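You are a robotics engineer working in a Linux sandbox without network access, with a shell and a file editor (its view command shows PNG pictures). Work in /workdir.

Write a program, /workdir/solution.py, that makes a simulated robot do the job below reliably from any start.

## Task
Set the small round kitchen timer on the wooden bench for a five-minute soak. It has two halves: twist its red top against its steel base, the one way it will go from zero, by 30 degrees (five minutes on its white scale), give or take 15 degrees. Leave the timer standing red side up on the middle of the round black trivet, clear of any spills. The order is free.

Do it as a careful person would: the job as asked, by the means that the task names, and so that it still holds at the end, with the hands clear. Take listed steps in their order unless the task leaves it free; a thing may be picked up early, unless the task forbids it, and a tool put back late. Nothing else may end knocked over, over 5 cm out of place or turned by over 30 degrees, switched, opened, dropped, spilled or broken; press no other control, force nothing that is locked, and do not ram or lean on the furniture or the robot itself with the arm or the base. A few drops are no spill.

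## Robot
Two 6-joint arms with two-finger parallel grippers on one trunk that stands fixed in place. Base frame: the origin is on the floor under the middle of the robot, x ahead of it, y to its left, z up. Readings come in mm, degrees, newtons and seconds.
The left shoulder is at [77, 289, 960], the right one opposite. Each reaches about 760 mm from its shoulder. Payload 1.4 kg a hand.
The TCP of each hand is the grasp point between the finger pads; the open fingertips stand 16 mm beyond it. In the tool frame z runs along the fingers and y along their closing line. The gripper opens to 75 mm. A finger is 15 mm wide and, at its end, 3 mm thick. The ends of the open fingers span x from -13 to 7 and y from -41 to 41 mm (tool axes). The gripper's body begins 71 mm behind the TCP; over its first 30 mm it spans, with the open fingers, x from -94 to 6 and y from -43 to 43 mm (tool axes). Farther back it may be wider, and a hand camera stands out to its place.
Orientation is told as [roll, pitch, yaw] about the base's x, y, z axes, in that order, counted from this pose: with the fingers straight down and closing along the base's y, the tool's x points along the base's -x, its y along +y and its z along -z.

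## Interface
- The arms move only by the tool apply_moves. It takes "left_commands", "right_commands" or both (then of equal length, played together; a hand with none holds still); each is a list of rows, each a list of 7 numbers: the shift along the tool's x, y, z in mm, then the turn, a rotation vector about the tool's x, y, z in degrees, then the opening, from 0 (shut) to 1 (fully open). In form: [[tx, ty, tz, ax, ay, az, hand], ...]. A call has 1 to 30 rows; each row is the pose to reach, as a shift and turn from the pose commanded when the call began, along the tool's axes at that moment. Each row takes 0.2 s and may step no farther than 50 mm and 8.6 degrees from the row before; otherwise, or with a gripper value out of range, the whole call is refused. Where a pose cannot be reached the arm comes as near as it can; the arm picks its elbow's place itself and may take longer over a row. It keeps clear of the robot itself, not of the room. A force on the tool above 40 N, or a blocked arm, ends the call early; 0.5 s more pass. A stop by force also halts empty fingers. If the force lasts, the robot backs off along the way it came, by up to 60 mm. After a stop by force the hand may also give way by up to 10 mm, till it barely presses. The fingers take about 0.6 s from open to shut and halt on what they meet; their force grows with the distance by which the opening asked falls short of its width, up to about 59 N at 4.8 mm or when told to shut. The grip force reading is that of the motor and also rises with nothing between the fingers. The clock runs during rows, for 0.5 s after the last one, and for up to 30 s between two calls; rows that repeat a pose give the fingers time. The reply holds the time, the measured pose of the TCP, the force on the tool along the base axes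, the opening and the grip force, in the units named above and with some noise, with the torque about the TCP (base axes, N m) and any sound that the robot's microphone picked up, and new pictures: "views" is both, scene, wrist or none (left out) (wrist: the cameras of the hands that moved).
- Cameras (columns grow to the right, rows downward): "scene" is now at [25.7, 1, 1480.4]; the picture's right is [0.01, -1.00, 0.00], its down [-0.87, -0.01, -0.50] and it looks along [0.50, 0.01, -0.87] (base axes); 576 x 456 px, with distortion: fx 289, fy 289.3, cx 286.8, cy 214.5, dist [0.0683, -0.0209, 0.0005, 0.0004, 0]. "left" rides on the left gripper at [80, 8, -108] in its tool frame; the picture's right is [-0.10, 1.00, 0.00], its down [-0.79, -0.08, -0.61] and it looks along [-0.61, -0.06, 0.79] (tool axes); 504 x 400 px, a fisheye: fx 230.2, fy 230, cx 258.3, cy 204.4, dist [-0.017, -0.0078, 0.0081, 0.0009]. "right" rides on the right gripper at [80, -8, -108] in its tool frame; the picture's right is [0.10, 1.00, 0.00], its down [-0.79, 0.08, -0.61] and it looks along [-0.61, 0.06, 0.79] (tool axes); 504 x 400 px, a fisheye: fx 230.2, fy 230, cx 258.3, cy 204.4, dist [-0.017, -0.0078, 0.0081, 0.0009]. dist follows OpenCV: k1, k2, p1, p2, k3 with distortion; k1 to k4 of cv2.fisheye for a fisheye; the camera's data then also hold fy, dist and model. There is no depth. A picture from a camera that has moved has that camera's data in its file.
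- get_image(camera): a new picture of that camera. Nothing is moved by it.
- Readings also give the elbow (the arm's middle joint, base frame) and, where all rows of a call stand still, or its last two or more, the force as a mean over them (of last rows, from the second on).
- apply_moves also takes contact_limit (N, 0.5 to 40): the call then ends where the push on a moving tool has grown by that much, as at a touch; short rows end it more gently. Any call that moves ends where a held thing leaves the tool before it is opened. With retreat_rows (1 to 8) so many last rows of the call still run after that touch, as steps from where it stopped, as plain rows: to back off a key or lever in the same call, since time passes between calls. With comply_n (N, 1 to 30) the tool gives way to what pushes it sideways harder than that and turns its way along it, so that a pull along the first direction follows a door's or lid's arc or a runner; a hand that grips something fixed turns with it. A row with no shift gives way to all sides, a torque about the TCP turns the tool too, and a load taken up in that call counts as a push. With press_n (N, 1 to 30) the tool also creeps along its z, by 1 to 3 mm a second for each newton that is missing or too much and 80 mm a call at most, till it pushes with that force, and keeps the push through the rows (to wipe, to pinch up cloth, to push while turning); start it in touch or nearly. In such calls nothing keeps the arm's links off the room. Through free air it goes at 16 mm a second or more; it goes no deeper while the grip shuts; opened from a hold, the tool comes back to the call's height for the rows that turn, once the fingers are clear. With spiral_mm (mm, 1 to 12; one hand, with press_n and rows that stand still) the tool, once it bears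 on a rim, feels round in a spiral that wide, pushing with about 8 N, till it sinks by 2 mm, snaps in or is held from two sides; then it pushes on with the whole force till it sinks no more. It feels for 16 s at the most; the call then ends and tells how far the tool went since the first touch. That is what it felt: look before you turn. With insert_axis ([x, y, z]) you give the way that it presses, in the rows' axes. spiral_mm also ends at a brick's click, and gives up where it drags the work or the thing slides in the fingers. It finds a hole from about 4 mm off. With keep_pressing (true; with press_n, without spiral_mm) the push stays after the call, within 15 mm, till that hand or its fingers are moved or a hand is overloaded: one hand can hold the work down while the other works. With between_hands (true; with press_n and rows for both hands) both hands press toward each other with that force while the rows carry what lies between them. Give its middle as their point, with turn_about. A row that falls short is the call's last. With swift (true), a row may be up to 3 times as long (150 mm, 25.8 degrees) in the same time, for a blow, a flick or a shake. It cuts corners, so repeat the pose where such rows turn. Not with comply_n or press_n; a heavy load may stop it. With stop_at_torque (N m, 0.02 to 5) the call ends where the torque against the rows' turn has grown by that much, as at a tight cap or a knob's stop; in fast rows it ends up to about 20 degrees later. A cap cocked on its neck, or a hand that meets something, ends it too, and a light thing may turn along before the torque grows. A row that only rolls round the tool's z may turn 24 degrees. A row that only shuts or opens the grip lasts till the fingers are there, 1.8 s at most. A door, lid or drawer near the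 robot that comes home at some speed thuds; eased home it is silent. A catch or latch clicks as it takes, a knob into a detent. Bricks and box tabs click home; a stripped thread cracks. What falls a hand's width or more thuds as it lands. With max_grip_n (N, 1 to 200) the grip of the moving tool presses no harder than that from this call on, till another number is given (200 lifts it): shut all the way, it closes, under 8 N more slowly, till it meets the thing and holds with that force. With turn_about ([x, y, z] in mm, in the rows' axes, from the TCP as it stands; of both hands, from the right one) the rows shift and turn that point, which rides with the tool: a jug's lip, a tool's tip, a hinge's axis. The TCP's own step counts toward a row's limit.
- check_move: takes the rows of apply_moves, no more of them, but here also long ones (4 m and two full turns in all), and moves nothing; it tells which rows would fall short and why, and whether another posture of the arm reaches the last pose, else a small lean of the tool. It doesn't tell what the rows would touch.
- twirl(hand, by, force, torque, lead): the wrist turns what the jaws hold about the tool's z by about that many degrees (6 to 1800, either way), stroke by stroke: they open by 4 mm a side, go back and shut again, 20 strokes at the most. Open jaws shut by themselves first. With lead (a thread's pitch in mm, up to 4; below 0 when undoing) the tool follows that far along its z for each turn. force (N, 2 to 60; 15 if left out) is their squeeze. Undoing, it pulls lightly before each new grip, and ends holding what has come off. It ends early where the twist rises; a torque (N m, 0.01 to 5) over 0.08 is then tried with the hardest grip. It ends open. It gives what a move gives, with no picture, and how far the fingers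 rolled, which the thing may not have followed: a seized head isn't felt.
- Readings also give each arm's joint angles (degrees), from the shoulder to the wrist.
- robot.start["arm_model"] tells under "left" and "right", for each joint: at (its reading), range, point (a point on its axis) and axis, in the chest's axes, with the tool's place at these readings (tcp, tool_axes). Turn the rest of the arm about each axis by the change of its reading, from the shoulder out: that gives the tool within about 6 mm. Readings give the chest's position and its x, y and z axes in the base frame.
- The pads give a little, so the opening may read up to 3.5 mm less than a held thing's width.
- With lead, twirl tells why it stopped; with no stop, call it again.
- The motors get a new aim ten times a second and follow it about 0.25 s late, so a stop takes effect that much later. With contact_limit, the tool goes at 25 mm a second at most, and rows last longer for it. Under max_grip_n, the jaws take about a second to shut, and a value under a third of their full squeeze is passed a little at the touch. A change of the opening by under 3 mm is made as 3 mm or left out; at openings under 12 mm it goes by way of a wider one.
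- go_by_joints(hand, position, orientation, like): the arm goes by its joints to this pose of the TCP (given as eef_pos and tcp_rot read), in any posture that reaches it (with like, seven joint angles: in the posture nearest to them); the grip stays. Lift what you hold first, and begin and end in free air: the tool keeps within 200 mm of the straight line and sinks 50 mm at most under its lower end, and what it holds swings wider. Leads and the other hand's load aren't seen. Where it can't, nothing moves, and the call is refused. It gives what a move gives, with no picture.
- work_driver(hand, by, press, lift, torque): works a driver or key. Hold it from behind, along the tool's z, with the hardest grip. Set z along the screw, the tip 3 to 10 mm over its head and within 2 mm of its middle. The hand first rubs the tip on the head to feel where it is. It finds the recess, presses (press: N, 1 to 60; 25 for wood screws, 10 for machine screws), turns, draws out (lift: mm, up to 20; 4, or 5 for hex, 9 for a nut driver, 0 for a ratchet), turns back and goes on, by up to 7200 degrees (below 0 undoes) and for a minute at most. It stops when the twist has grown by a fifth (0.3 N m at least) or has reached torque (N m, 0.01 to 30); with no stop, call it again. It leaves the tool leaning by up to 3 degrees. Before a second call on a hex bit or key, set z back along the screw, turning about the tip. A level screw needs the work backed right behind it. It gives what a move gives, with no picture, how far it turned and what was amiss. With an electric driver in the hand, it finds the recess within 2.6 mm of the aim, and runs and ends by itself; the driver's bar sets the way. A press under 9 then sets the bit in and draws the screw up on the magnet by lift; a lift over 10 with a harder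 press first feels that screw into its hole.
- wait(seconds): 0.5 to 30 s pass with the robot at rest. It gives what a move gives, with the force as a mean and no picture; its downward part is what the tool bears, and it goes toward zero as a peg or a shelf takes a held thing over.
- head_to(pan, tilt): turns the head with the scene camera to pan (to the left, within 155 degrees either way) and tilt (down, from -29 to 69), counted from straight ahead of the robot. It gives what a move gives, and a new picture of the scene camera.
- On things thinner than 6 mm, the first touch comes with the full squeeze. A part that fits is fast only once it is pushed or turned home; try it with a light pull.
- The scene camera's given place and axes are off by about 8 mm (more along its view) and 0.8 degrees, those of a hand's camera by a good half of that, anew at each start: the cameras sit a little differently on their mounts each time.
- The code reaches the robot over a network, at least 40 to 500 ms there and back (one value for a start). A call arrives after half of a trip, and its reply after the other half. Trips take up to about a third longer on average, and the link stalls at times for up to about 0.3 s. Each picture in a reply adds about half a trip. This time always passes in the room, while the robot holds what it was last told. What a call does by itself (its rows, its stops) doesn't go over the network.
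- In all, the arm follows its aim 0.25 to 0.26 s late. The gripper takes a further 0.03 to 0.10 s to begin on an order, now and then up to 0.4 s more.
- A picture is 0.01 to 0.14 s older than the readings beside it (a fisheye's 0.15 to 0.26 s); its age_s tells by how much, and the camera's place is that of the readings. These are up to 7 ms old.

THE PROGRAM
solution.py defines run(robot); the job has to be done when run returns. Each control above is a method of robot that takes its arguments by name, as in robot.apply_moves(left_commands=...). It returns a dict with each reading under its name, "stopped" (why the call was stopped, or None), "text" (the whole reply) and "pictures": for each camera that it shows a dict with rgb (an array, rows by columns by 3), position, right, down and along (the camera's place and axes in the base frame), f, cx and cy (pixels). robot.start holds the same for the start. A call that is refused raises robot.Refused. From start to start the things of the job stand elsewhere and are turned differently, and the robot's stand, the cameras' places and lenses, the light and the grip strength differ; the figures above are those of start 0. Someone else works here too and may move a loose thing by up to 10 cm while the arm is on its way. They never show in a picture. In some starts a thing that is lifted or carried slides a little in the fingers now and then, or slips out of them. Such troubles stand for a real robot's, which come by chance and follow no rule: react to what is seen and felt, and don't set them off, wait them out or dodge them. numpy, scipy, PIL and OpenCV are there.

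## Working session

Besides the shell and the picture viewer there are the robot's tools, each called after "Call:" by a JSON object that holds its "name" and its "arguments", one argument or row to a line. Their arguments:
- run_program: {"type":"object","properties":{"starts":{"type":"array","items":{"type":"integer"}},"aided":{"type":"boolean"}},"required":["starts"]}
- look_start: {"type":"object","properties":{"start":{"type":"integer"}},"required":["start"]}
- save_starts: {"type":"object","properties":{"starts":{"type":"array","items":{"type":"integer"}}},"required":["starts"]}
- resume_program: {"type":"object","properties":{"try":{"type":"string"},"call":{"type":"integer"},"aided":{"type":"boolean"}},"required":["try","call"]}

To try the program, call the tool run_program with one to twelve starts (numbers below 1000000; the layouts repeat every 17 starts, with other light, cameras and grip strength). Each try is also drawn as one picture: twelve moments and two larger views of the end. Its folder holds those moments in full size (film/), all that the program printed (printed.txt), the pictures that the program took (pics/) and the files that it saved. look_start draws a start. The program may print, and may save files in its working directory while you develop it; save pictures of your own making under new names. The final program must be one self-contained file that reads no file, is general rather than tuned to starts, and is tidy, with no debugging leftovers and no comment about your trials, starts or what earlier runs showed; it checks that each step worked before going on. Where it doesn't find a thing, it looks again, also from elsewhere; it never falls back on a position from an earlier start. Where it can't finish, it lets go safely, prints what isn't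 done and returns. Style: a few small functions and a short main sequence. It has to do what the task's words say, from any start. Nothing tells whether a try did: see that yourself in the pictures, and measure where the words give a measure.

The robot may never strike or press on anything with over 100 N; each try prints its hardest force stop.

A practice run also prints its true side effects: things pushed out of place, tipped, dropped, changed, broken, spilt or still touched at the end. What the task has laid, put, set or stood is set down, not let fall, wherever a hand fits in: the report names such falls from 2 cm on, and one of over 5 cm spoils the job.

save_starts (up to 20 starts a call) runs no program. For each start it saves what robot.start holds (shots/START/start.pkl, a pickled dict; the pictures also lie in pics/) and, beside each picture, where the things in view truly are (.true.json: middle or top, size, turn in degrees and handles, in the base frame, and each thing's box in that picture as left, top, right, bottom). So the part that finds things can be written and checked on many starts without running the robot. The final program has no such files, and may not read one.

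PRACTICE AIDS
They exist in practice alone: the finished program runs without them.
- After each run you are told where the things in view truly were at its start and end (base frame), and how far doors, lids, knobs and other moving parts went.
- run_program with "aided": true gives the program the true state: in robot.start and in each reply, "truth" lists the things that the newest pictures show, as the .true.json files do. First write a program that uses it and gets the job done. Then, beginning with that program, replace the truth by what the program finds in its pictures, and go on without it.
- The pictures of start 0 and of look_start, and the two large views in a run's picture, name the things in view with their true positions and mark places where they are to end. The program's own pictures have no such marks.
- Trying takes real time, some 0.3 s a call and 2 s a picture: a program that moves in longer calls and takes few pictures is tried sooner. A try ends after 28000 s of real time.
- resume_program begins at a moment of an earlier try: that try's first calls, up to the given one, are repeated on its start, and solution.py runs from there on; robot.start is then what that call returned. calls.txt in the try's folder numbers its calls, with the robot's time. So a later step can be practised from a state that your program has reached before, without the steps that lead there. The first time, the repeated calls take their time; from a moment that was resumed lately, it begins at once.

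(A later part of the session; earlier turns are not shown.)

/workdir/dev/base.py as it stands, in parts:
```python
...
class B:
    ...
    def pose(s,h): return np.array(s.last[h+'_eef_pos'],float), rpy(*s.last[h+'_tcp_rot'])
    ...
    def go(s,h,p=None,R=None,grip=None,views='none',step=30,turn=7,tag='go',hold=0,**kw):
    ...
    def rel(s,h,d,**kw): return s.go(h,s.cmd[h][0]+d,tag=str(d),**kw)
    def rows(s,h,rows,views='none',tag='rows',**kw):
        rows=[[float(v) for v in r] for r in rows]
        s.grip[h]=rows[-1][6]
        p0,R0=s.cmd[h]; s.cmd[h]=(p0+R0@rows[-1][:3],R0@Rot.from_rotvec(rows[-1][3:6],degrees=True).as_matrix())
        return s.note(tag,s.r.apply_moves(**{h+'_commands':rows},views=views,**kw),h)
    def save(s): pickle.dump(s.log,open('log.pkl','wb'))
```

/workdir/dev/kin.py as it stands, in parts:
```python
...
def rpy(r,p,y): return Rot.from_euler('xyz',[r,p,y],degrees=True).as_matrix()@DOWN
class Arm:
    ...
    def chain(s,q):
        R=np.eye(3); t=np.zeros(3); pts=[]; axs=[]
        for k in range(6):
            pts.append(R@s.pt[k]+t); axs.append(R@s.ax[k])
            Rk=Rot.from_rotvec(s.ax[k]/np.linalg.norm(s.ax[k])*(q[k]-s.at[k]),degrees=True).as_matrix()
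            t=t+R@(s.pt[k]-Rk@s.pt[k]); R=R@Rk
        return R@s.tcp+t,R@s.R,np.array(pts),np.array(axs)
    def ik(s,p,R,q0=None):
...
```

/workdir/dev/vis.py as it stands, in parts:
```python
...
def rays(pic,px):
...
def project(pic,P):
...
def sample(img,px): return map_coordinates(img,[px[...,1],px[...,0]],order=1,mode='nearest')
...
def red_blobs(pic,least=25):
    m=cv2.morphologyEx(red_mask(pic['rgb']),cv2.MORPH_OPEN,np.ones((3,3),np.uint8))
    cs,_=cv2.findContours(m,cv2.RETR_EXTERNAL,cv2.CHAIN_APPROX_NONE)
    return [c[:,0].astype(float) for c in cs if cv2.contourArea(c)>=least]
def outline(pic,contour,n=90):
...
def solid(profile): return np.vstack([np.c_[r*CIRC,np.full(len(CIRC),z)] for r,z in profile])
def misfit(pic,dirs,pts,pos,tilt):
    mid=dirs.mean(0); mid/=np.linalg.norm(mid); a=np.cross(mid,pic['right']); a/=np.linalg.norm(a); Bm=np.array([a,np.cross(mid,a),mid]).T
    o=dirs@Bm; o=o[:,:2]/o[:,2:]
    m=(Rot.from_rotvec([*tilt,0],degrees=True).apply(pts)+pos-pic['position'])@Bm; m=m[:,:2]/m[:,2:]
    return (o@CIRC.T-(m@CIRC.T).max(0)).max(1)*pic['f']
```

View /workdir/dev/v.png

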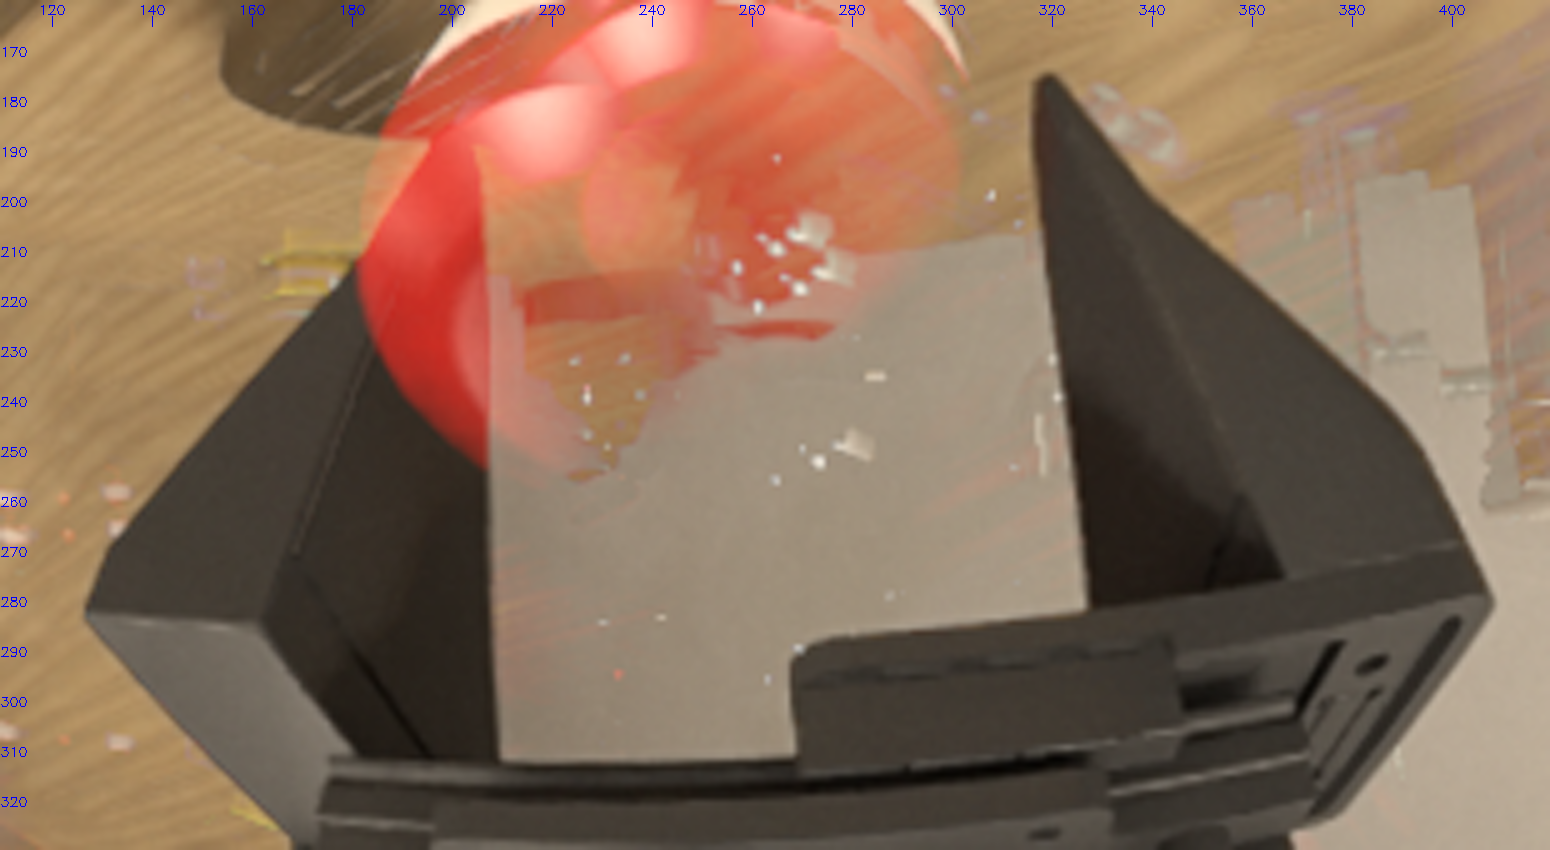

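```bash
cd /workdir; cat > dev/calib.py <<'EOF'
TIP=np.array([5.,0,16])
def in_tool(pic,p,R):
    return {**pic,'position':R.T@(pic['position']-p),**{k:R.T@pic[k] for k in ('right','down','along')}}
def tip_features(cam,bright,dbg=None):
    view=TIP-cam['position']; view[1]=0; dist=np.linalg.norm(view); view/=dist
    side=np.array([0,1.,0]); down=np.cross(view,side)
    us,vs=np.arange(20,70,.25),np.arange(-18,36,.25)
    out=[]
    for sg in (-1,1):
        patch=sample(bright,project(cam,TIP+sg*us[None,:,None]*side+vs[:,None,None]*down))
        lo,hi=np.percentile(patch[vs>20],20),np.median(patch[vs<20])
        n,lab=cv2.connectedComponents((patch<(lo+hi)/2).astype(np.uint8))
        ids=lab[-1][lab[-1]>0]
        if not len(ids): return None
        f=lab==np.bincount(ids).argmax()
        top=f.any(1).argmax(); inner=us[f[top+24:top+80].argmax(1)]
        out.append((sg*np.median(inner),vs[top],np.std(inner),lo,hi,f[top:top+24].sum()/16))
        if dbg is not None: dbg.append(np.hstack([patch,f*200.]))
    return np.array(out),dist,view,side,down
EOF
cat > dev/tips3.py <<'EOF'
import sys,pickle; sys.path.insert(0,'dev')
from vis import *
from kin import rpy
exec(open('dev/calib.py').read())
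np.set_printoptions(precision=1,suppress=True,linewidth=200)
for h in ('left','right'):
  G=[]
  for i in range(17):
    s=pickle.load(open(f'shots/{i}/start.pkl','rb')); pic=s['pictures'][h]
    cam=in_tool(pic,np.array(s[h+'_eef_pos']),rpy(*s[h+'_tcp_rot']))
    o=tip_features(cam,pic['rgb'][...,0].astype(np.float32))
    f=o[0]; ok=f[:,2].max()<.8 and abs(f[0,1]-f[1,1])<2
    print(h,i,f[0],f[1],ok, 'mid %.1f half %.1f v %.1f'%(f[:,0].mean(),np.diff(f[:,0])[0]/2,f[:,1].mean()))
    if ok: G.append((f[:,0].mean(),np.diff(f[:,0])[0]/2,f[:,1].mean()))
  print(np.mean(G,0),np.std(G,0),len(G))
EOF
python3 dev/tips3.py
```

```text
left 0 [-34.2  -0.2   0.3  53.3  97.3  86.5] [ 38.1  -1.    0.2  58.  191.9  29.8] True mid 1.9 half 36.2 v -0.6
left 1 [-49.2  -1.5   0.4  56.2  90.5  40.2] [ 33.8  -2.    0.2  51.7 111.   25.2] True mid -7.8 half 41.5 v -1.8
left 2 [-53.8 -15.5  10.2  46.3  81.5  19.1] [ 38.2  -3.    0.2  48.7 165.9  32. ] False mid -7.8 half 46.0 v -9.2
left 3 [-39.8  -4.5   0.3  63.3 102.3  33.6] [ 34.8  -4.5   0.1  58.  190.7  29.6] True mid -2.5 half 37.2 v -4.5
left 4 [-32.2   1.2   0.3  48.  119.8  31.1] [ 36.5   1.    0.2  48.4 177.6  28.6] True mid 2.1 half 34.4 v 1.1
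left 5 [-37.5   0.    0.3  47.9 102.8  33.9] [ 36.8   0.5   0.2  47.2 165.3  29.7] True mid -0.4 half 37.1 v 0.2
left 6 [-42.1  -9.    7.4  50.6 102.5  38.8] [ 33.    4.    0.1  48.2 177.   28.5] False mid -4.6 half 37.6 v -2.5
left 7 [-36.8  -3.8   0.2  47.4  88.8  30.1] [ 42.2  -3.8   0.2  43.6 131.6  30.4] True mid 2.8 half 39.5 v -3.8
left 8 [-38.   -3.5   5.   39.4  87.9  36.1] [ 40.5  -3.5   0.2  37.9 140.1  32.8] False mid 1.2 half 39.2 v -3.5
left 9 [-37.    0.8   0.3  34.1  78.8  29.1] [ 37.5   2.    0.2  34.9 142.2  28.2] True mid 0.2 half 37.2 v 1.4
left 10 [-36.2  -5.2   0.2  40.6  82.6  32.3] [ 38.8  -5.2   0.2  41.7 153.1  32.8] True mid 1.2 half 37.5 v -5.2
left 11 [-37.    0.8   0.3  34.9 106.9  30.8] [ 34.5   0.2   0.2  42.  176.1  25.6] True mid -1.2 half 35.8 v 0.5
left 12 [-43.   -2.    0.4  49.  114.5  38.9] [ 31.5  -1.5   0.1  45.  157.1  28.8] True mid -5.8 half 37.2 v -1.8
left 13 [-43.5  -2.5   0.5  39.2  96.4  37. ] [33.8 -1.5  0.1 42.  97.2 28.5] True mid -4.9 half 38.6 v -2.0
left 14 [-36.2  -1.2   0.3  39.6 122.3  34.1] [ 38.   -1.5   0.1  36.  159.7  28.7] True mid 0.9 half 37.1 v -1.4
left 15 [-34.2  -4.    5.3  43.7  95.3  80.1] [ 35.9   3.8   0.2  46.4 161.1  29. ] False mid 0.8 half 35.1 v -0.1
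left 16 [-45.   -5.2   0.3  53.3  91.3  36.9] [ 35.5  -5.2   0.2  46.7 161.3  31.8] True mid -4.8 half 40.2 v -5.2
[-1.4 37.7 -1.8] [3.3 1.8 2.2] 13
right 0 [-41.5  -1.    0.2  61.6 174.8  31.4] [ 37.2  -1.2   0.3  40.9 120.9  34.5] True mid -2.1 half 39.4 v -1.1
right 1 [-38.6  -0.5   1.7  43.5  76.1  22.3] [39.5 -1.   0.4 39.2 62.8 31.9] False mid 0.4 half 39.1 v -0.8
right 2 [-39.5  -1.8   0.2  43.8 135.4  32.3] [ 35.2  -2.2   0.4  32.3 107.4  36.3] True mid -2.1 half 37.4 v -2.0
right 3 [-37.   -6.5   0.3  51.7 114.2  34.9] [45.2 -9.2  0.4 57.3 93.5 86.4] False mid 4.1 half 41.1 v -7.9
right 4 [-37.8  -1.    0.2  35.1 137.6  27.9] [ 20.  -11.8   0.   28.3  50.4  60.4] False mid -8.9 half 28.9 v -6.4
right 5 [-20.    1.    1.2  33.4  77.   32.8] [38.8  2.2  0.3 33.6 74.8 36.1] False mid 9.4 half 29.4 v 1.6
right 6 [-43.8   4.2   0.2  42.5 113.6  27.8] [29.   4.5  0.2 32.2 83.9 27.1] True mid -7.4 half 36.4 v 4.4
right 7 [-44.5  -1.2   8.4  47.7  87.9  22.9] [28.  -4.   3.6 46.3 81.7 59.5] False mid -8.2 half 36.2 v -2.6
right 8 [-37.8  -2.    8.6  42.6 121.6  28.9] [39.8 -2.5  0.3 31.8 93.4 34.6] False mid 1.0 half 38.8 v -2.2
right 9 [-20.   -8.8   0.   39.   93.6  43.4] [37.5 -9.5  0.3 32.1 93.  35.4] True mid 8.8 half 28.8 v -9.1
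right 10 [-33.5  -1.5   0.3  39.4 141.5  29. ] [ 26.2 -10.2   8.   33.   63.6  13.7] False mid -3.6 half 29.9 v -5.9
right 11 [-20.  -18.    0.   45.3 100.5  83.9] [ 38.   -3.    0.3  30.2 133.2  34.7] False mid 9.0 half 29.0 v -10.5
right 12 [-40.   -0.2   0.2  50.6 128.   31.3] [ 20.  -13.8   0.   29.9  88.6  31.4] False mid -10.0 half 30.0 v -7.0
right 13 [-40.8   1.    0.2  51.6 157.3  29.8] [ 27.5 -13.8   0.5  38.4  69.7  28.4] False mid -6.6 half 34.1 v -6.4
right 14 [-20.    4.8   4.8  38.2 127.4  29.1] [40.2  4.2  0.4 27.7 99.1 35.2] False mid 10.1 half 30.1 v 4.5
right 15 [-40.8   0.5   0.2  48.9  99.   25.8] [35.5  1.   5.1 40.3 91.6 26. ] False mid -2.6 half 38.1 v 0.8
right 16 [-20.   -0.8   0.   29.9  82.   31.2] [40.2 -1.5  0.3 23.  87.7 35.4] True mid 10.1 half 30.1 v -1.1
[ 1.4 34.4 -1.8] [6.8 4.2 4.3] 5
```

```bash
cd /workdir; sed -i 's/TIP=np.array(\[5.,0,16\])/TIP=np.array([7.,0,16])/' dev/calib.py; cat > dev/e4.py <<'EOF'
CAP=solid([(31,49),(29.5,54),(27,56),(15,60.9),(.1,62)])
S={'b':None,'shift':np.zeros(3)}
def est(b,h,guess,cal=False):
    pic=b.last['pictures'][h]; p,R=b.pose(h)
    if cal:
        red=pic['rgb'][...,0].astype(np.float32)
        S['b']=red if S['b'] is None else np.maximum(S['b'],red)
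        f,dist,view,side,down=tip_features(in_tool(pic,p,R),S['b'])
        sc=np.diff(f[:,0])[0]/75
        S['shift']=view*dist*(1-1/sc)-side*f[:,0].mean()/sc-down*f[:,1].mean()/sc
        cam=in_tool(pic,p,R)['position']
        S['shift']+=side*cam[1]*(1/sc-1)
        print('   cal',f.ravel(),S['shift'])
    pic={**pic,'position':pic['position']+R@S['shift']}
    u=project(pic,np.array(guess)+[0,0,55]); bl=red_blobs(pic,200)
    c=min(bl,key=lambda c:np.linalg.norm(c.mean(0)-u))
    P,good,dg=outline(pic,c); d=rays(pic,P[good&(dg>10)])
    o=least_squares(lambda x:np.r_[misfit(pic,d,CAP,guess+x[:3],x[3:]),x[3:]/4],np.zeros(5),loss='soft_l1',f_scale=.5)
    T=guess+o.x[:3]; Rt=Rot.from_rotvec([*o.x[3:],0],degrees=True).as_matrix()
    print('   est',T,o.x[3:],len(d),round(np.std(o.fun),2),'in tool',R.T@(T+Rt@[0,0,54]-p), 'axis',100*R.T@Rt[:,2])
    return T,Rt
def run(robot):
    b=B(robot); h='left'
    T=np.array([o for o in robot.start['truth'] if o['name']=='kitchen timer'][0]['centre'])-[0.,0,17]
    def fine(p,R,**kw):
        p0,R0=b.pose(h); c,Rc=b.cmd[h]
        b.go(h,c+p-p0,R@R0.T@Rc,views='wrist',hold=2,**kw)
    try:
        b.go('right',[300,-380,1000],rpy(0,0,0))
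        Y=np.degrees(np.arctan2(T[1]-300,T[0]-60))+17
        b.go(h,[300,380,1000],rpy(0,0,0),views='both',hold=1); S['b']=b.last['pictures'][h]['rgb'][...,0].astype(np.float32)
        R=rpy(0,-35,Y)
        b.go(h,T+[0,0,130],R,views='wrist',hold=2); T,Rt=est(b,h,T,True)
        for z in (90,90,68,54,54):
            fine(T+Rt@[0,0,z],Rt@R,step=10); T,Rt=est(b,h,T,z>80)
        b.rows(h,[[0,0,0,0,0,0,0]],views='wrist',tag='shut'); T,Rt=est(b,h,T)
        for k in range(4):
            b.rel(h,[0,0,-12],step=6,views='wrist',hold=2); est(b,h,T)
        c,Rc=b.cmd[h]
        b.go(h,c,Rot.from_rotvec(-33*Rt[:,2],degrees=True).as_matrix()@Rc,turn=3,views='wrist',hold=2,tag='twist'); est(b,h,T)
        p,Rm=b.pose(h)
        b.rel(h,[0,0,44],step=10,views='wrist',hold=2); est(b,h,T)
        b.rel(h,[0,0,38],step=10,views='wrist',hold=2); est(b,h,T)
        b.rel(h,[0,0,-45],step=10,views='wrist',hold=2); est(b,h,T)
        b.rows(h,[[0,0,0,0,0,0,1]],views='wrist',tag='open'); est(b,h,T)
        b.rel(h,[0,0,60],step=10,views='wrist',hold=2); est(b,h,T)
    finally:
        b.save()
EOF
cat dev/base.py dev/vis.py dev/calib.py dev/e4.py > solution.py
```

```text
(no output)
```

Call:
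{"name": "run_program", "arguments": {
  "starts": [15],
  "aided": true
}}

```text
start 15: the program ran to its end; ended at 42 s after 19 calls; force stops 0; side effects: none; picture: runs/005_start15/film.png
truly, at the start (base frame, mm): dial middle [532.0, 205.0, 788.0], turned to 0.0 degrees (shut 0.0, open 355.0); kitchen timer middle [532.0, 205.0, 757.0], turned -78.0 degrees; trivet top [544.0, 13.0, 758.0], turned -133.0 degrees; trivet middle [544.0, 13.0, 749.0], turned -133.0 degrees
truly, at the end (base frame, mm): dial middle [599.0, 249.0, 788.0], turned to 41.1 degrees (shut 0.0, open 355.0); kitchen timer middle [599.0, 249.0, 757.0], turned -74.0 degrees; trivet top [544.0, 13.0, 758.0], turned -133.0 degrees; measuring jug middle [780.0, 210.0, 812.0], turned -90.0 degrees; trivet middle [544.0, 13.0, 749.0], turned -133.0 degrees; enamel bowl middle [780.0, 430.0, 773.0], turned 0.0 degrees; airlock middle [755.0, 34.0, 758.0], turned 90.0 degrees; measuring cylinder middle [885.0, 110.0, 865.0], turned -90.0 degrees; hydrometer middle [825.0, -18.0, 747.0], turned 90.0 degrees; ladle middle [840.0, -120.0, 784.0], turned -178.0 degrees
truly, parts that move: dial turns from 0 (shut) to 355 (open) degrees: 0 at the start, 0 to 42.1 on the way, 41.1 at the end; kitchen scale tare button slides from 0 (shut) to 2 (open) mm: -0 at the start, -0 to -0 on the way, -0 at the end
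2 -0.5 -0.1] F [-3.6, 0.5, 5.5] w 60.8   dial 0.0 base [596.0, 248.0, 757.0] yaw -83.0 tilt 0
   est [596.6 246.8 739.3] [-0.7  0.7] 57 1.05 in tool [ 2.6  0.3 -1.1] axis [-57.1   0.3 -82.1]
[0, 0, -12] t 23.5 p [606.6 247.8 793.5] err [ 8.2 -1.1 27.6] [ 0.4 -2.   0.1] F [-1.7, -0.6, 8.2] w 60.8   dial 4.1 base [603.0, 248.0, 757.0] yaw -78.0 tilt 0
   est [603.7 246.1 738.1] [-1.1  1.5] 63 1.7 in tool [ 2.1 -0.5  0.3] axis [-60.3   0.9 -79.8]
[0, 0, -12] t 25.4 p [615.3 248.7 792.9] err [16.9 -0.2 39. ] [ 0.5 -4.2  0. ] F [-4.3, -0.5, 9.8] w 60.8   dial 11.3 base [612.0, 249.0, 757.0] yaw -71.0 tilt 0
   est [608.1 248.2 735.1] [-0.5  6.9] 77 2.32 in tool [3.1 0.1 2.8] axis [-70.2  -1.2 -71.2]
[0, 0, -12] t 27.2 p [623.9 248.8 792.6] err [25.5 -0.1 50.7] [ 0.7 -6.4  0.1] F [-6.7, 0.6, 12.8] w 60.8   dial 20.0 base [621.0, 250.0, 757.0] yaw -62.0 tilt 0
   est [618.7 248.2 734.8] [-0.6  5.8] 77 1.97 in tool [ 2.4 -0.   3.3] axis [-71.6  -0.8 -69.8]
twist t 30.7 p [632.  242.2 792.6] err [33.6 -6.7 50.7] [-2.2 -8.2  0.1] F [-5.5, 0.0, 9.9] w 60.8   dial 37.1 base [630.0, 243.0, 758.0] yaw -78.0 tilt 1
   est [604.  262.8 739.3] [ 5.2 10.6] 79 2.07 in tool [ 17.6   5.6 -15.2] axis [-80.9   1.8 -58.8]
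[0, 0, 44] t 32.9 p [615.9 244.1 796.2] err [17.5 -4.8 10.3] [-1.4 -4.2 -0.5] F [0.2, 0.8, -0.7] w 60.8   dial 42.1 base [611.0, 246.0, 759.0] yaw -74.0 tilt 4
   est [611.9 247.9 738.9] [4.8 7.3] 76 1.79 in tool [0.2 0.8 4.8] axis [-73.   -1.9 -68.3]
[0, 0, 38] t 34.9 p [586.2 248.  800.4] err [-12.2  -0.9 -23.5] [-0.3  3.4 -0.2] F [0.1, -0.5, -4.4] w 60.8   dial 41.9 base [575.0, 251.0, 763.0] yaw -74.0 tilt 12
   est [575.6 251.5 744.7] [ 4.9 13.8] 76 1.94 in tool [-0.4  0.3  4.2] axis [-71.3  -1.3 -70.1]
[0, 0, -45] t 37.1 p [604.3 247.2 796.5] err [ 5.9 -1.7 17.6] [-0.4 -1.5 -0.1] F [-2.7, 0.4, 4.3] w 60.8   dial 41.6 base [597.0, 250.0, 760.0] yaw -74.0 tilt 7
   est [598.8 250.4 739.7] [4.9 9.3] 76 1.91 in tool [-0.7  0.3  5.1] axis [-71.8  -1.3 -69.6]
open t 38.8 p [604.9 247.1 797.3] err [ 6.5 -1.8 18.4] [-0.5 -1.6 -0.1] F [-0.3, -0.3, 0.1] w 74.9   dial 41.3 base [599.0, 249.0, 757.0] yaw -74.0 tilt 0
   est [601.  249.6 740.6] [ 0.4 -0. ] 74 1.03 in tool [ 5.2  0.1 -0.4] axis [-58.3  -2.  -81.2]
[0, 0, 60] t 41.4 p [595.  247.7 827.7] err [ -3.4  -1.2 -11.2] [-0.2  1.2 -0.1] F [0.7, -0.4, -2.2] w 74.9   dial 41.1 base [599.0, 249.0, 757.0] yaw -74.0 tilt 0
   est [601.  249.3 740.8] [ 0.1 -0.1] 90 0.2 in tool [14.   5.  29.9] axis [-54.2  -3.4 -83.9]
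```

```bash
cd /workdir; cat $(ls -d runs/* | tail -1)/printed.txt | cut -c1-250
```

```text
go t 3.0 p [ 298.8 -379.3 1000.7] err [-1.2  0.7  0.7] [-0.6 -0.2 -0.1] F [-1.4, 0.9, -1.0] w 75.1  
go t 5.1 p [299.3 380.5 998.3] err [-0.7  0.5 -1.7] [0.5 0.2 0.3] F [-1.4, -0.6, -2.0] w 75.1   dial 0.0 base [532.0, 205.0, 757.0] yaw -78.0 tilt 0
go t 8.6 p [529.2 207.2 872. ] err [-2.8  2.2  2. ] [-0.3  0.4 -0.5] F [-4.3, 2.6, -0.1] w 75.1   dial 0.0 base [532.0, 205.0, 757.0] yaw -78.0 tilt 0
   cal [-33.8   5.2   0.2  44.7 123.8  29.6  35.8   5.5   0.2  41.  160.2  29.4] [10.8 -0.6 -6.8]
   est [534.  203.8 739.2] [ 0.5 -0.9] 90 0.15 in tool [41.8 -3.9 66.9] axis [-55.5  -1.2 -83.2]
go t 10.9 p [537.4 201.8 833.9] err [2.  1.1 6.7] [-0.3 -0.3 -0.2] F [0.4, 0.5, 1.5] w 75.1   dial 0.0 base [596.0, 248.0, 757.0] yaw -83.0 tilt 0
   cal [-33.8   5.2   0.2  44.6 128.2  30.2  35.8   5.5   0.2  41.  161.6  29.2] [10.8 -0.6 -6.8]
   est [581.4 234.  739.2] [ 1.  -1.9] 88 0.26 in tool [-11.9  26.5  59.7] axis [-56.8  -0.7 -82.3]
go t 13.3 p [575.9 230.2 826.2] err [-0.5 -1.2  3.7] [-0.1 -0.6  0.3] F [-6.5, 0.2, -0.6] w 75.1   dial 0.0 base [596.0, 248.0, 757.0] yaw -83.0 tilt 0
   cal [-34.    5.    0.2  43.8 128.6  30.6  35.5   5.    0.2  41.  161.7  28.4] [10.5 -0.3 -7. ]
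   est [599.8 250.1 740.2] [ 1.1 -1.5] 88 0.23 in tool [ 0.2 15.8 40.4] axis [-58.3   0.  -81.2]
go t 15.3 p [598.1 249.6 808.5] err [-0.4 -0.4  4. ] [-0.1 -0.6  0.4] F [-5.4, 0.8, 0.7] w 75.1   dial 0.0 base [596.0, 248.0, 757.0] yaw -83.0 tilt 0
   est [598.3 248.7 740.4] [ 0.1 -0.8] 90 0.27 in tool [ 8.9 -1.1 10.9] axis [-58.6   1.6 -81. ]
go t 16.9 p [597.2 248.1 794. ] err [-0.7 -0.9  3.6] [ 0.3 -0.3  0.2] F [-4.0, 0.3, 1.5] w 75.1   dial 0.0 base [596.0, 248.0, 757.0] yaw -83.0 tilt 0
   est [596.6 247.6 739.6] [-0.5  1.2] 73 1.37 in tool [-0.2 -0.1  0.7] axis [-59.8   1.4 -80.1]
go t 18.2 p [600.  247.7 794.6] err [ 1.6 -1.2  4.7] [ 0.3 -0.4 -0.3] F [-5.4, 0.1, 0.7] w 75.1   dial 0.0 base [596.0, 248.0, 757.0] yaw -83.0 tilt 0
   est [597.1 248.1 740.4] [-0.4  0.1] 74 0.59 in tool [ 2.4  1.1 -1.3] axis [-56.    0.  -82.9]
shut t 19.9 p [600.1 247.7 794.6] err [ 1.7 -1.2  4.7] [ 0.2 -0.4 -0.1] F [-2.7, -0.1, 0.5] w 60.8   dial 0.0 base [596.0, 248.0, 757.0] yaw -83.0 tilt 0
   est [596.5 246.8 740.2] [-0.6  0.8] 58 1.12 in tool [ 2.6 -0.1 -1.3] axis [-57.    0.  -82.1]
[0, 0, -12] t 21.8 p [600.  247.5 793.8] err [ 1.6 -1.4 15.9] [ 0.2 -0.5 -0.1] F [-3.6, 0.5, 5.5] w 60.8   dial 0.0 base [596.0, 248.0, 757.0] yaw -83.0 tilt 0
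   est [596.6 246.8 739.3] [-0.7  0.7] 57 1.05 in tool [ 2.6  0.3 -1.1] axis [-57.1   0.3 -82.1]
[0, 0, -12] t 23.5 p [606.6 247.8 793.5] err [ 8.2 -1.1 27.6] [ 0.4 -2.   0.1] F [-1.7, -0.6, 8.2] w 60.8   dial 4.1 base [603.0, 248.0, 757.0] yaw -78.0 tilt 0
   est [603.7 246.1 738.1] [-1.1  1.5] 63 1.7 in tool [ 2.1 -0.5  0.3] axis [-60.3   0.9 -79.8]
[0, 0, -12] t 25.4 p [615.3 248.7 792.9] err [16.9 -0.2 39. ] [ 0.5 -4.2  0. ] F [-4.3, -0.5, 9.8] w 60.8   dial 11.3 base [612.0, 249.0, 757.0] yaw -71.0 tilt 0
   est [608.1 248.2 735.1] [-0.5  6.9] 77 2.32 in tool [3.1 0.1 2.8] axis [-70.2  -1.2 -71.2]
[0, 0, -12] t 27.2 p [623.9 248.8 792.6] err [25.5 -0.1 50.7] [ 0.7 -6.4  0.1] F [-6.7, 0.6, 12.8] w 60.8   dial 20.0 base [621.0, 250.0, 757.0] yaw -62.0 tilt 0
   est [618.7 248.2 734.8] [-0.6  5.8] 77 1.97 in tool [ 2.4 -0.   3.3] axis [-71.6  -0.8 -69.8]
twist t 30.7 p [632.  242.2 792.6] err [33.6 -6.7 50.7] [-2.2 -8.2  0.1] F [-5.5, 0.0, 9.9] w 60.8   dial 37.1 base [630.0, 243.0, 758.0] yaw -78.0 tilt 1
   est [604.  262.8 739.3] [ 5.2 10.6] 79 2.07 in tool [ 17.6   5.6 -15.2] axis [-80.9   1.8 -58.8]
[0, 0, 44] t 32.9 p [615.9 244.1 796.2] err [17.5 -4.8 10.3] [-1.4 -4.2 -0.5] F [0.2, 0.8, -0.7] w 60.8   dial 42.1 base [611.0, 246.0, 759.0] yaw -74.0 tilt 4
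   est [611.9 247.9 738.9] [4.8 7.3] 76 1.79 in tool [0.2 0.8 4.8] axis [-73.   -1.9 -68.3]
[0, 0, 38] t 34.9 p [586.2 248.  800.4] err [-12.2  -0.9 -23.5] [-0.3  3.4 -0.2] F [0.1, -0.5, -4.4] w 60.8   dial 41.9 base [575.0, 251.0, 763.0] yaw -74.0 tilt 12
   est [575.6 251.5 744.7] [ 4.9 13.8] 76 1.94 in tool [-0.4  0.3  4.2] axis [-71.3  -1.3 -70.1]
[0, 0, -45] t 37.1 p [604.3 247.2 796.5] err [ 5.9 -1.7 17.6] [-0.4 -1.5 -0.1] F [-2.7, 0.4, 4.3] w 60.8   dial 41.6 base [597.0, 250.0, 760.0] yaw -74.0 tilt 7
   est [598.8 250.4 739.7] [4.9 9.3] 76 1.91 in tool [-0.7  0.3  5.1] axis [-71.8  -1.3 -69.6]
open t 38.8 p [604.9 247.1 797.3] err [ 6.5 -1.8 18.4] [-0.5 -1.6 -0.1] F [-0.3, -0.3, 0.1] w 74.9   dial 41.3 base [599.0, 249.0, 757.0] yaw -74.0 tilt 0
   est [601.  249.6 740.6] [ 0.4 -0. ] 74 1.03 in tool [ 5.2  0.1 -0.4] axis [-58.3  -2.  -81.2]
[0, 0, 60] t 41.4 p [595.  247.7 827.7] err [ -3.4  -1.2 -11.2] [-0.2  1.2 -0.1] F [0.7, -0.4, -2.2] w 74.9   dial 41.1 base [599.0, 249.0, 757.0] yaw -74.0 tilt 0
   est [601.  249.3 740.8] [ 0.1 -0.1] 90 0.2 in tool [14.   5.  29.9] axis [-54.2  -3.4 -83.9]
```

```bash
cd /workdir; cat > dev/stiff.py <<'EOF'
import sys,pickle,re; sys.path.insert(0,'dev')
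from kin import *
np.set_printoptions(precision=2,suppress=True,linewidth=200)
for run,st in (('runs/005_start15',15),('runs/004_start0',0)):
    s=pickle.load(open(f'shots/{st}/start.pkl','rb')); A=Arm(s,'left')
    log=pickle.load(open(run+'/log.pkl','rb'))
    L=[l for l in open(run+'/printed.txt') if ' err [' in l]
    X=[];Y=[]
    for (tag,r),l in list(zip(log,L))[1:]:
        e=re.search(r'err \[(.*?)\] \[(.*?)\]',l); ep=np.array(e[1].split(),float); er=np.array(e[2].split(),float)
        q=np.array(r['left_joint angles'])[A.idx]
        p,R,pts,axs=A.chain(q)
        qa,_,_=A.ik(p-ep,Rot.from_rotvec(-er,degrees=True).as_matrix()@R,q)
        J=np.vstack([np.cross(axs,p-pts).T/1000,axs.T])
        tau=-J.T@np.r_[r['left_contact_force'],r['left_moment']]
        X.append(np.radians(qa-q)); Y.append(tau)
        if st==15: print(tag,qa-q,tau)
    X=np.array(X);Y=np.array(Y)
    print('k',(X*Y).sum(0)/(X*X).sum(0), [np.polyfit(X[:,j],Y[:,j],1) for j in range(6)])
EOF
python3 dev/stiff.py
```

```text
go [-0.13  0.07 -0.5   0.37 -0.53 -0.43] [ 0.01 -0.37 -0.72 -0.24  0.01 -0.07]
go [ 0.42  0.67 -0.4  -0.49  0.82  0.56] [ 0.76 -0.51 -1.6  -1.12 -0.24  0.17]
go [ 0.32  0.65  0.51 -0.73  0.47  0.31] [ 0.22  0.69  0.53  0.17 -0.09  0.08]
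go [-0.2   0.75 -0.64  0.43 -0.3  -0.41] [-0.26 -1.07 -2.26 -1.38  0.04 -0.05]
go [-0.1   0.82 -0.76  0.48 -0.27 -0.42] [ 0.21 -0.43 -1.56 -1.09 -0.08 -0.01]
go [-0.25  0.65 -0.42  0.01 -0.53 -0.18] [-0.01  0.09 -0.91 -0.76 -0.07  0.02]
go [-0.2   0.38  0.3  -0.29 -0.23  0.27] [-0.25 -0.53 -1.59 -1.14  0.04  0.06]
shut [-0.19  0.35  0.35 -0.32 -0.25  0.06] [-0.19 -0.16 -0.72 -0.53 -0.    0.02]
[0, 0, -12] [-0.22  1.68  0.65 -1.86 -0.28  0.04] [ 0.07  2.08  0.35 -0.48 -0.07  0.06]
[0, 0, -12] [-0.24  2.59  1.26 -1.9  -0.71  0.07] [-0.37  3.79  1.86  0.2   0.01 -0.03]
[0, 0, -12] [-0.12  3.52  1.36 -0.72 -0.87  0.47] [-0.49  4.24  1.53 -0.16 -0.02  0.06]
[0, 0, -12] [-0.15  4.47  1.44  0.45 -1.3   0.64] [-0.05  5.58  1.84 -0.2  -0.24  0.2 ]
twist [-0.03  3.76  1.6   3.24  1.41 -1.19] [-0.22  4.29  1.33 -0.24  0.43 -0.34]
[0, 0, 44] [-0.01 -0.02  0.68  3.66  1.27 -0.26] [ 0.46 -0.14  0.03  0.17 -0.06  0.03]
[0, 0, 38] [ 0.   -2.04 -0.87 -0.46  0.49 -0.05] [-0.28 -2.15 -1.24 -0.24  0.02  0.  ]
[0, 0, -45] [-0.05  1.59  0.76 -0.8   0.31 -0.13] [ 0.14  1.77  0.44 -0.25  0.06 -0.1 ]
open [-0.02  1.61  0.87 -0.82  0.4  -0.17] [-0.12  0.01 -0.06 -0.05  0.03 -0.07]
[0, 0, 60] [-0.06 -1.07 -0.35  0.26  0.24 -0.1 ] [-0.17 -1.   -0.45  0.02 -0.01  0.  ]
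k [58.96 63.11 62.89  0.72  4.5  13.44] [array([64.27,  0.05]), array([72.1 , -0.53]), array([78.67, -0.62]), array([ 1.07, -0.41]), array([ 4.51, -0.01]), array([13.68,  0.01])]
k [ 59.82  26.97  70.54 -29.48 -14.96  14.06] [array([84.66,  0.13]), array([28.22, -0.11]), array([85.72,  0.39]), array([-41.48,   0.22]), array([-21.09,  -0.04]), array([16.68,  0.02])]
```

```bash
cd /workdir; cat > dev/reach.py <<'EOF'
import sys,pickle; sys.path.insert(0,'dev')
from kin import *
np.set_printoptions(precision=2,suppress=True,linewidth=200)
s=pickle.load(open('shots/0/start.pkl','rb')); A=Arm(s,'left')
for kw in (10,20):
  K=np.array([80,80,80,kw,kw,kw])
  for r in (400,450,500,540):
    out=[]
    for tilt in (0,5,10,15,20,35):
        q,e,m=A.ik(np.array([60+r,300,794.]),rpy(0,-tilt,0))
        p,R,pts,axs=A.chain(q); J=np.vstack([np.cross(axs,p-pts).T/1000,axs.T]); C=J@np.diag(1/K)@J.T
        F=np.linalg.solve(C[:3,:3],[0,0,-.05]); out.append('%d: %.1f/%.1f'%(tilt,F[0],F[2]))
    print(kw,r,out)
print('largest yaw off radial (3 deg joint margin), z 794 and 840')
for tilt in (10,15,20,25,30,35,40,45,50,55):
    row=[]
    for r in range(340,730,30):
        best=-1; q=None
        for yaw in range(0,125,5):
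            ok=True
            for z in (794.,840):
                q,e,m=A.ik(np.array([60+r,300,z]),rpy(0,-tilt,yaw),q if yaw else np.array([0,50,60,50,90,0.]))
                ok&=e<1 and m>3
            if not ok: break
            best=yaw
        row.append('%4d'%best)
    print(tilt,''.join(row))
print('  ',''.join('%4d'%r for r in range(340,730,30)))
EOF
python3 dev/reach.py
```

```text
10 400 ['0: 1.5/-20.9', '5: 3.3/-22.8', '10: 5.4/-25.0', '15: 8.1/-27.6', '20: 11.3/-30.8', '35: 27.7/-45.8']
10 450 ['0: 1.4/-16.9', '5: 2.9/-18.1', '10: 4.7/-19.6', '15: 6.7/-21.4', '20: 9.3/-23.6', '35: 21.3/-33.5']
10 500 ['0: 1.1/-14.7', '5: 2.4/-14.7', '10: 4.0/-15.7', '15: 5.7/-17.0', '20: 7.7/-18.5', '35: 17.0/-25.4']
10 540 ['0: 1.3/-14.6', '5: 2.5/-14.2', '10: 3.5/-14.0', '15: 4.9/-14.2', '20: 6.7/-15.4', '35: 14.5/-20.7']
20 400 ['0: 5.4/-23.9', '5: 7.5/-25.9', '10: 9.9/-28.3', '15: 12.9/-31.2', '20: 16.6/-34.6', '35: 33.4/-49.3']
20 450 ['0: 4.9/-19.0', '5: 6.6/-20.5', '10: 8.6/-22.1', '15: 11.0/-24.1', '20: 13.8/-26.4', '35: 26.5/-36.4']
20 500 ['0: 4.4/-16.2', '5: 5.7/-16.3', '10: 7.5/-17.6', '15: 9.5/-19.0', '20: 11.8/-20.7', '35: 21.9/-27.8']
20 540 ['0: 4.5/-16.1', '5: 5.7/-15.6', '10: 6.9/-15.5', '15: 8.4/-15.8', '20: 10.5/-17.2', '35: 19.2/-22.9']
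largest yaw off radial (3 deg joint margin), z 794 and 840
10  115 115 115 115 115 115  75  -1  -1  -1  -1  -1  -1
15  110 110 110 110 110 110  85  -1  -1  -1  -1  -1  -1
20  110 110 110 110 110 110  85  45  -1  -1  -1  -1  -1
25  105 105 105 105 105 100  85  60  25  -1  -1  -1  -1
30  100 105 105 105 105  95  85  65  45  -1  -1  -1  -1
35  100 100 100 100 100  95  85  70  55  30  -1  -1  -1
40   95  95  95 100 100  90  80  70  60  45  20  -1  -1
45   90  95  95  95  95  90  80  75  60  50  35   0  -1
50   90  90  90  90  90  85  80  75  65  55  45  25  -1
55   85  85  85  90  90  85  80  75  65  60  50  35  15
    340 370 400 430 460 490 520 550 580 610 640 670 700
```

```bash
cd /workdir; ls runs/005_start15/pics | grep left.png | tr '\n' ' '; python3 -c "
import cv2,numpy as np,glob
f=sorted(glob.glob('runs/005_start15/pics/*_left.png'))
a=[cv2.resize(cv2.imread(f[k])[70:270,160:360],None,fx=2,fy=2,interpolation=cv2.INTER_CUBIC) for k in (2,4,5,8,12,13,17,18)]
cv2.imwrite('dev/v.png',np.vstack([np.hstack(a[k*4:k*4+4]) for k in range(2)]))
"
```

```text
000_left.png 002_left.png 003_left.png 004_left.png 006_left.png 007_left.png 008_left.png 010_left.png 011_left.png 012_left.png 013_left.png 015_left.png 016_left.png 017_left.png 019_left.png 020_left.png 021_left.png 023_left.png 024_left.png 
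```

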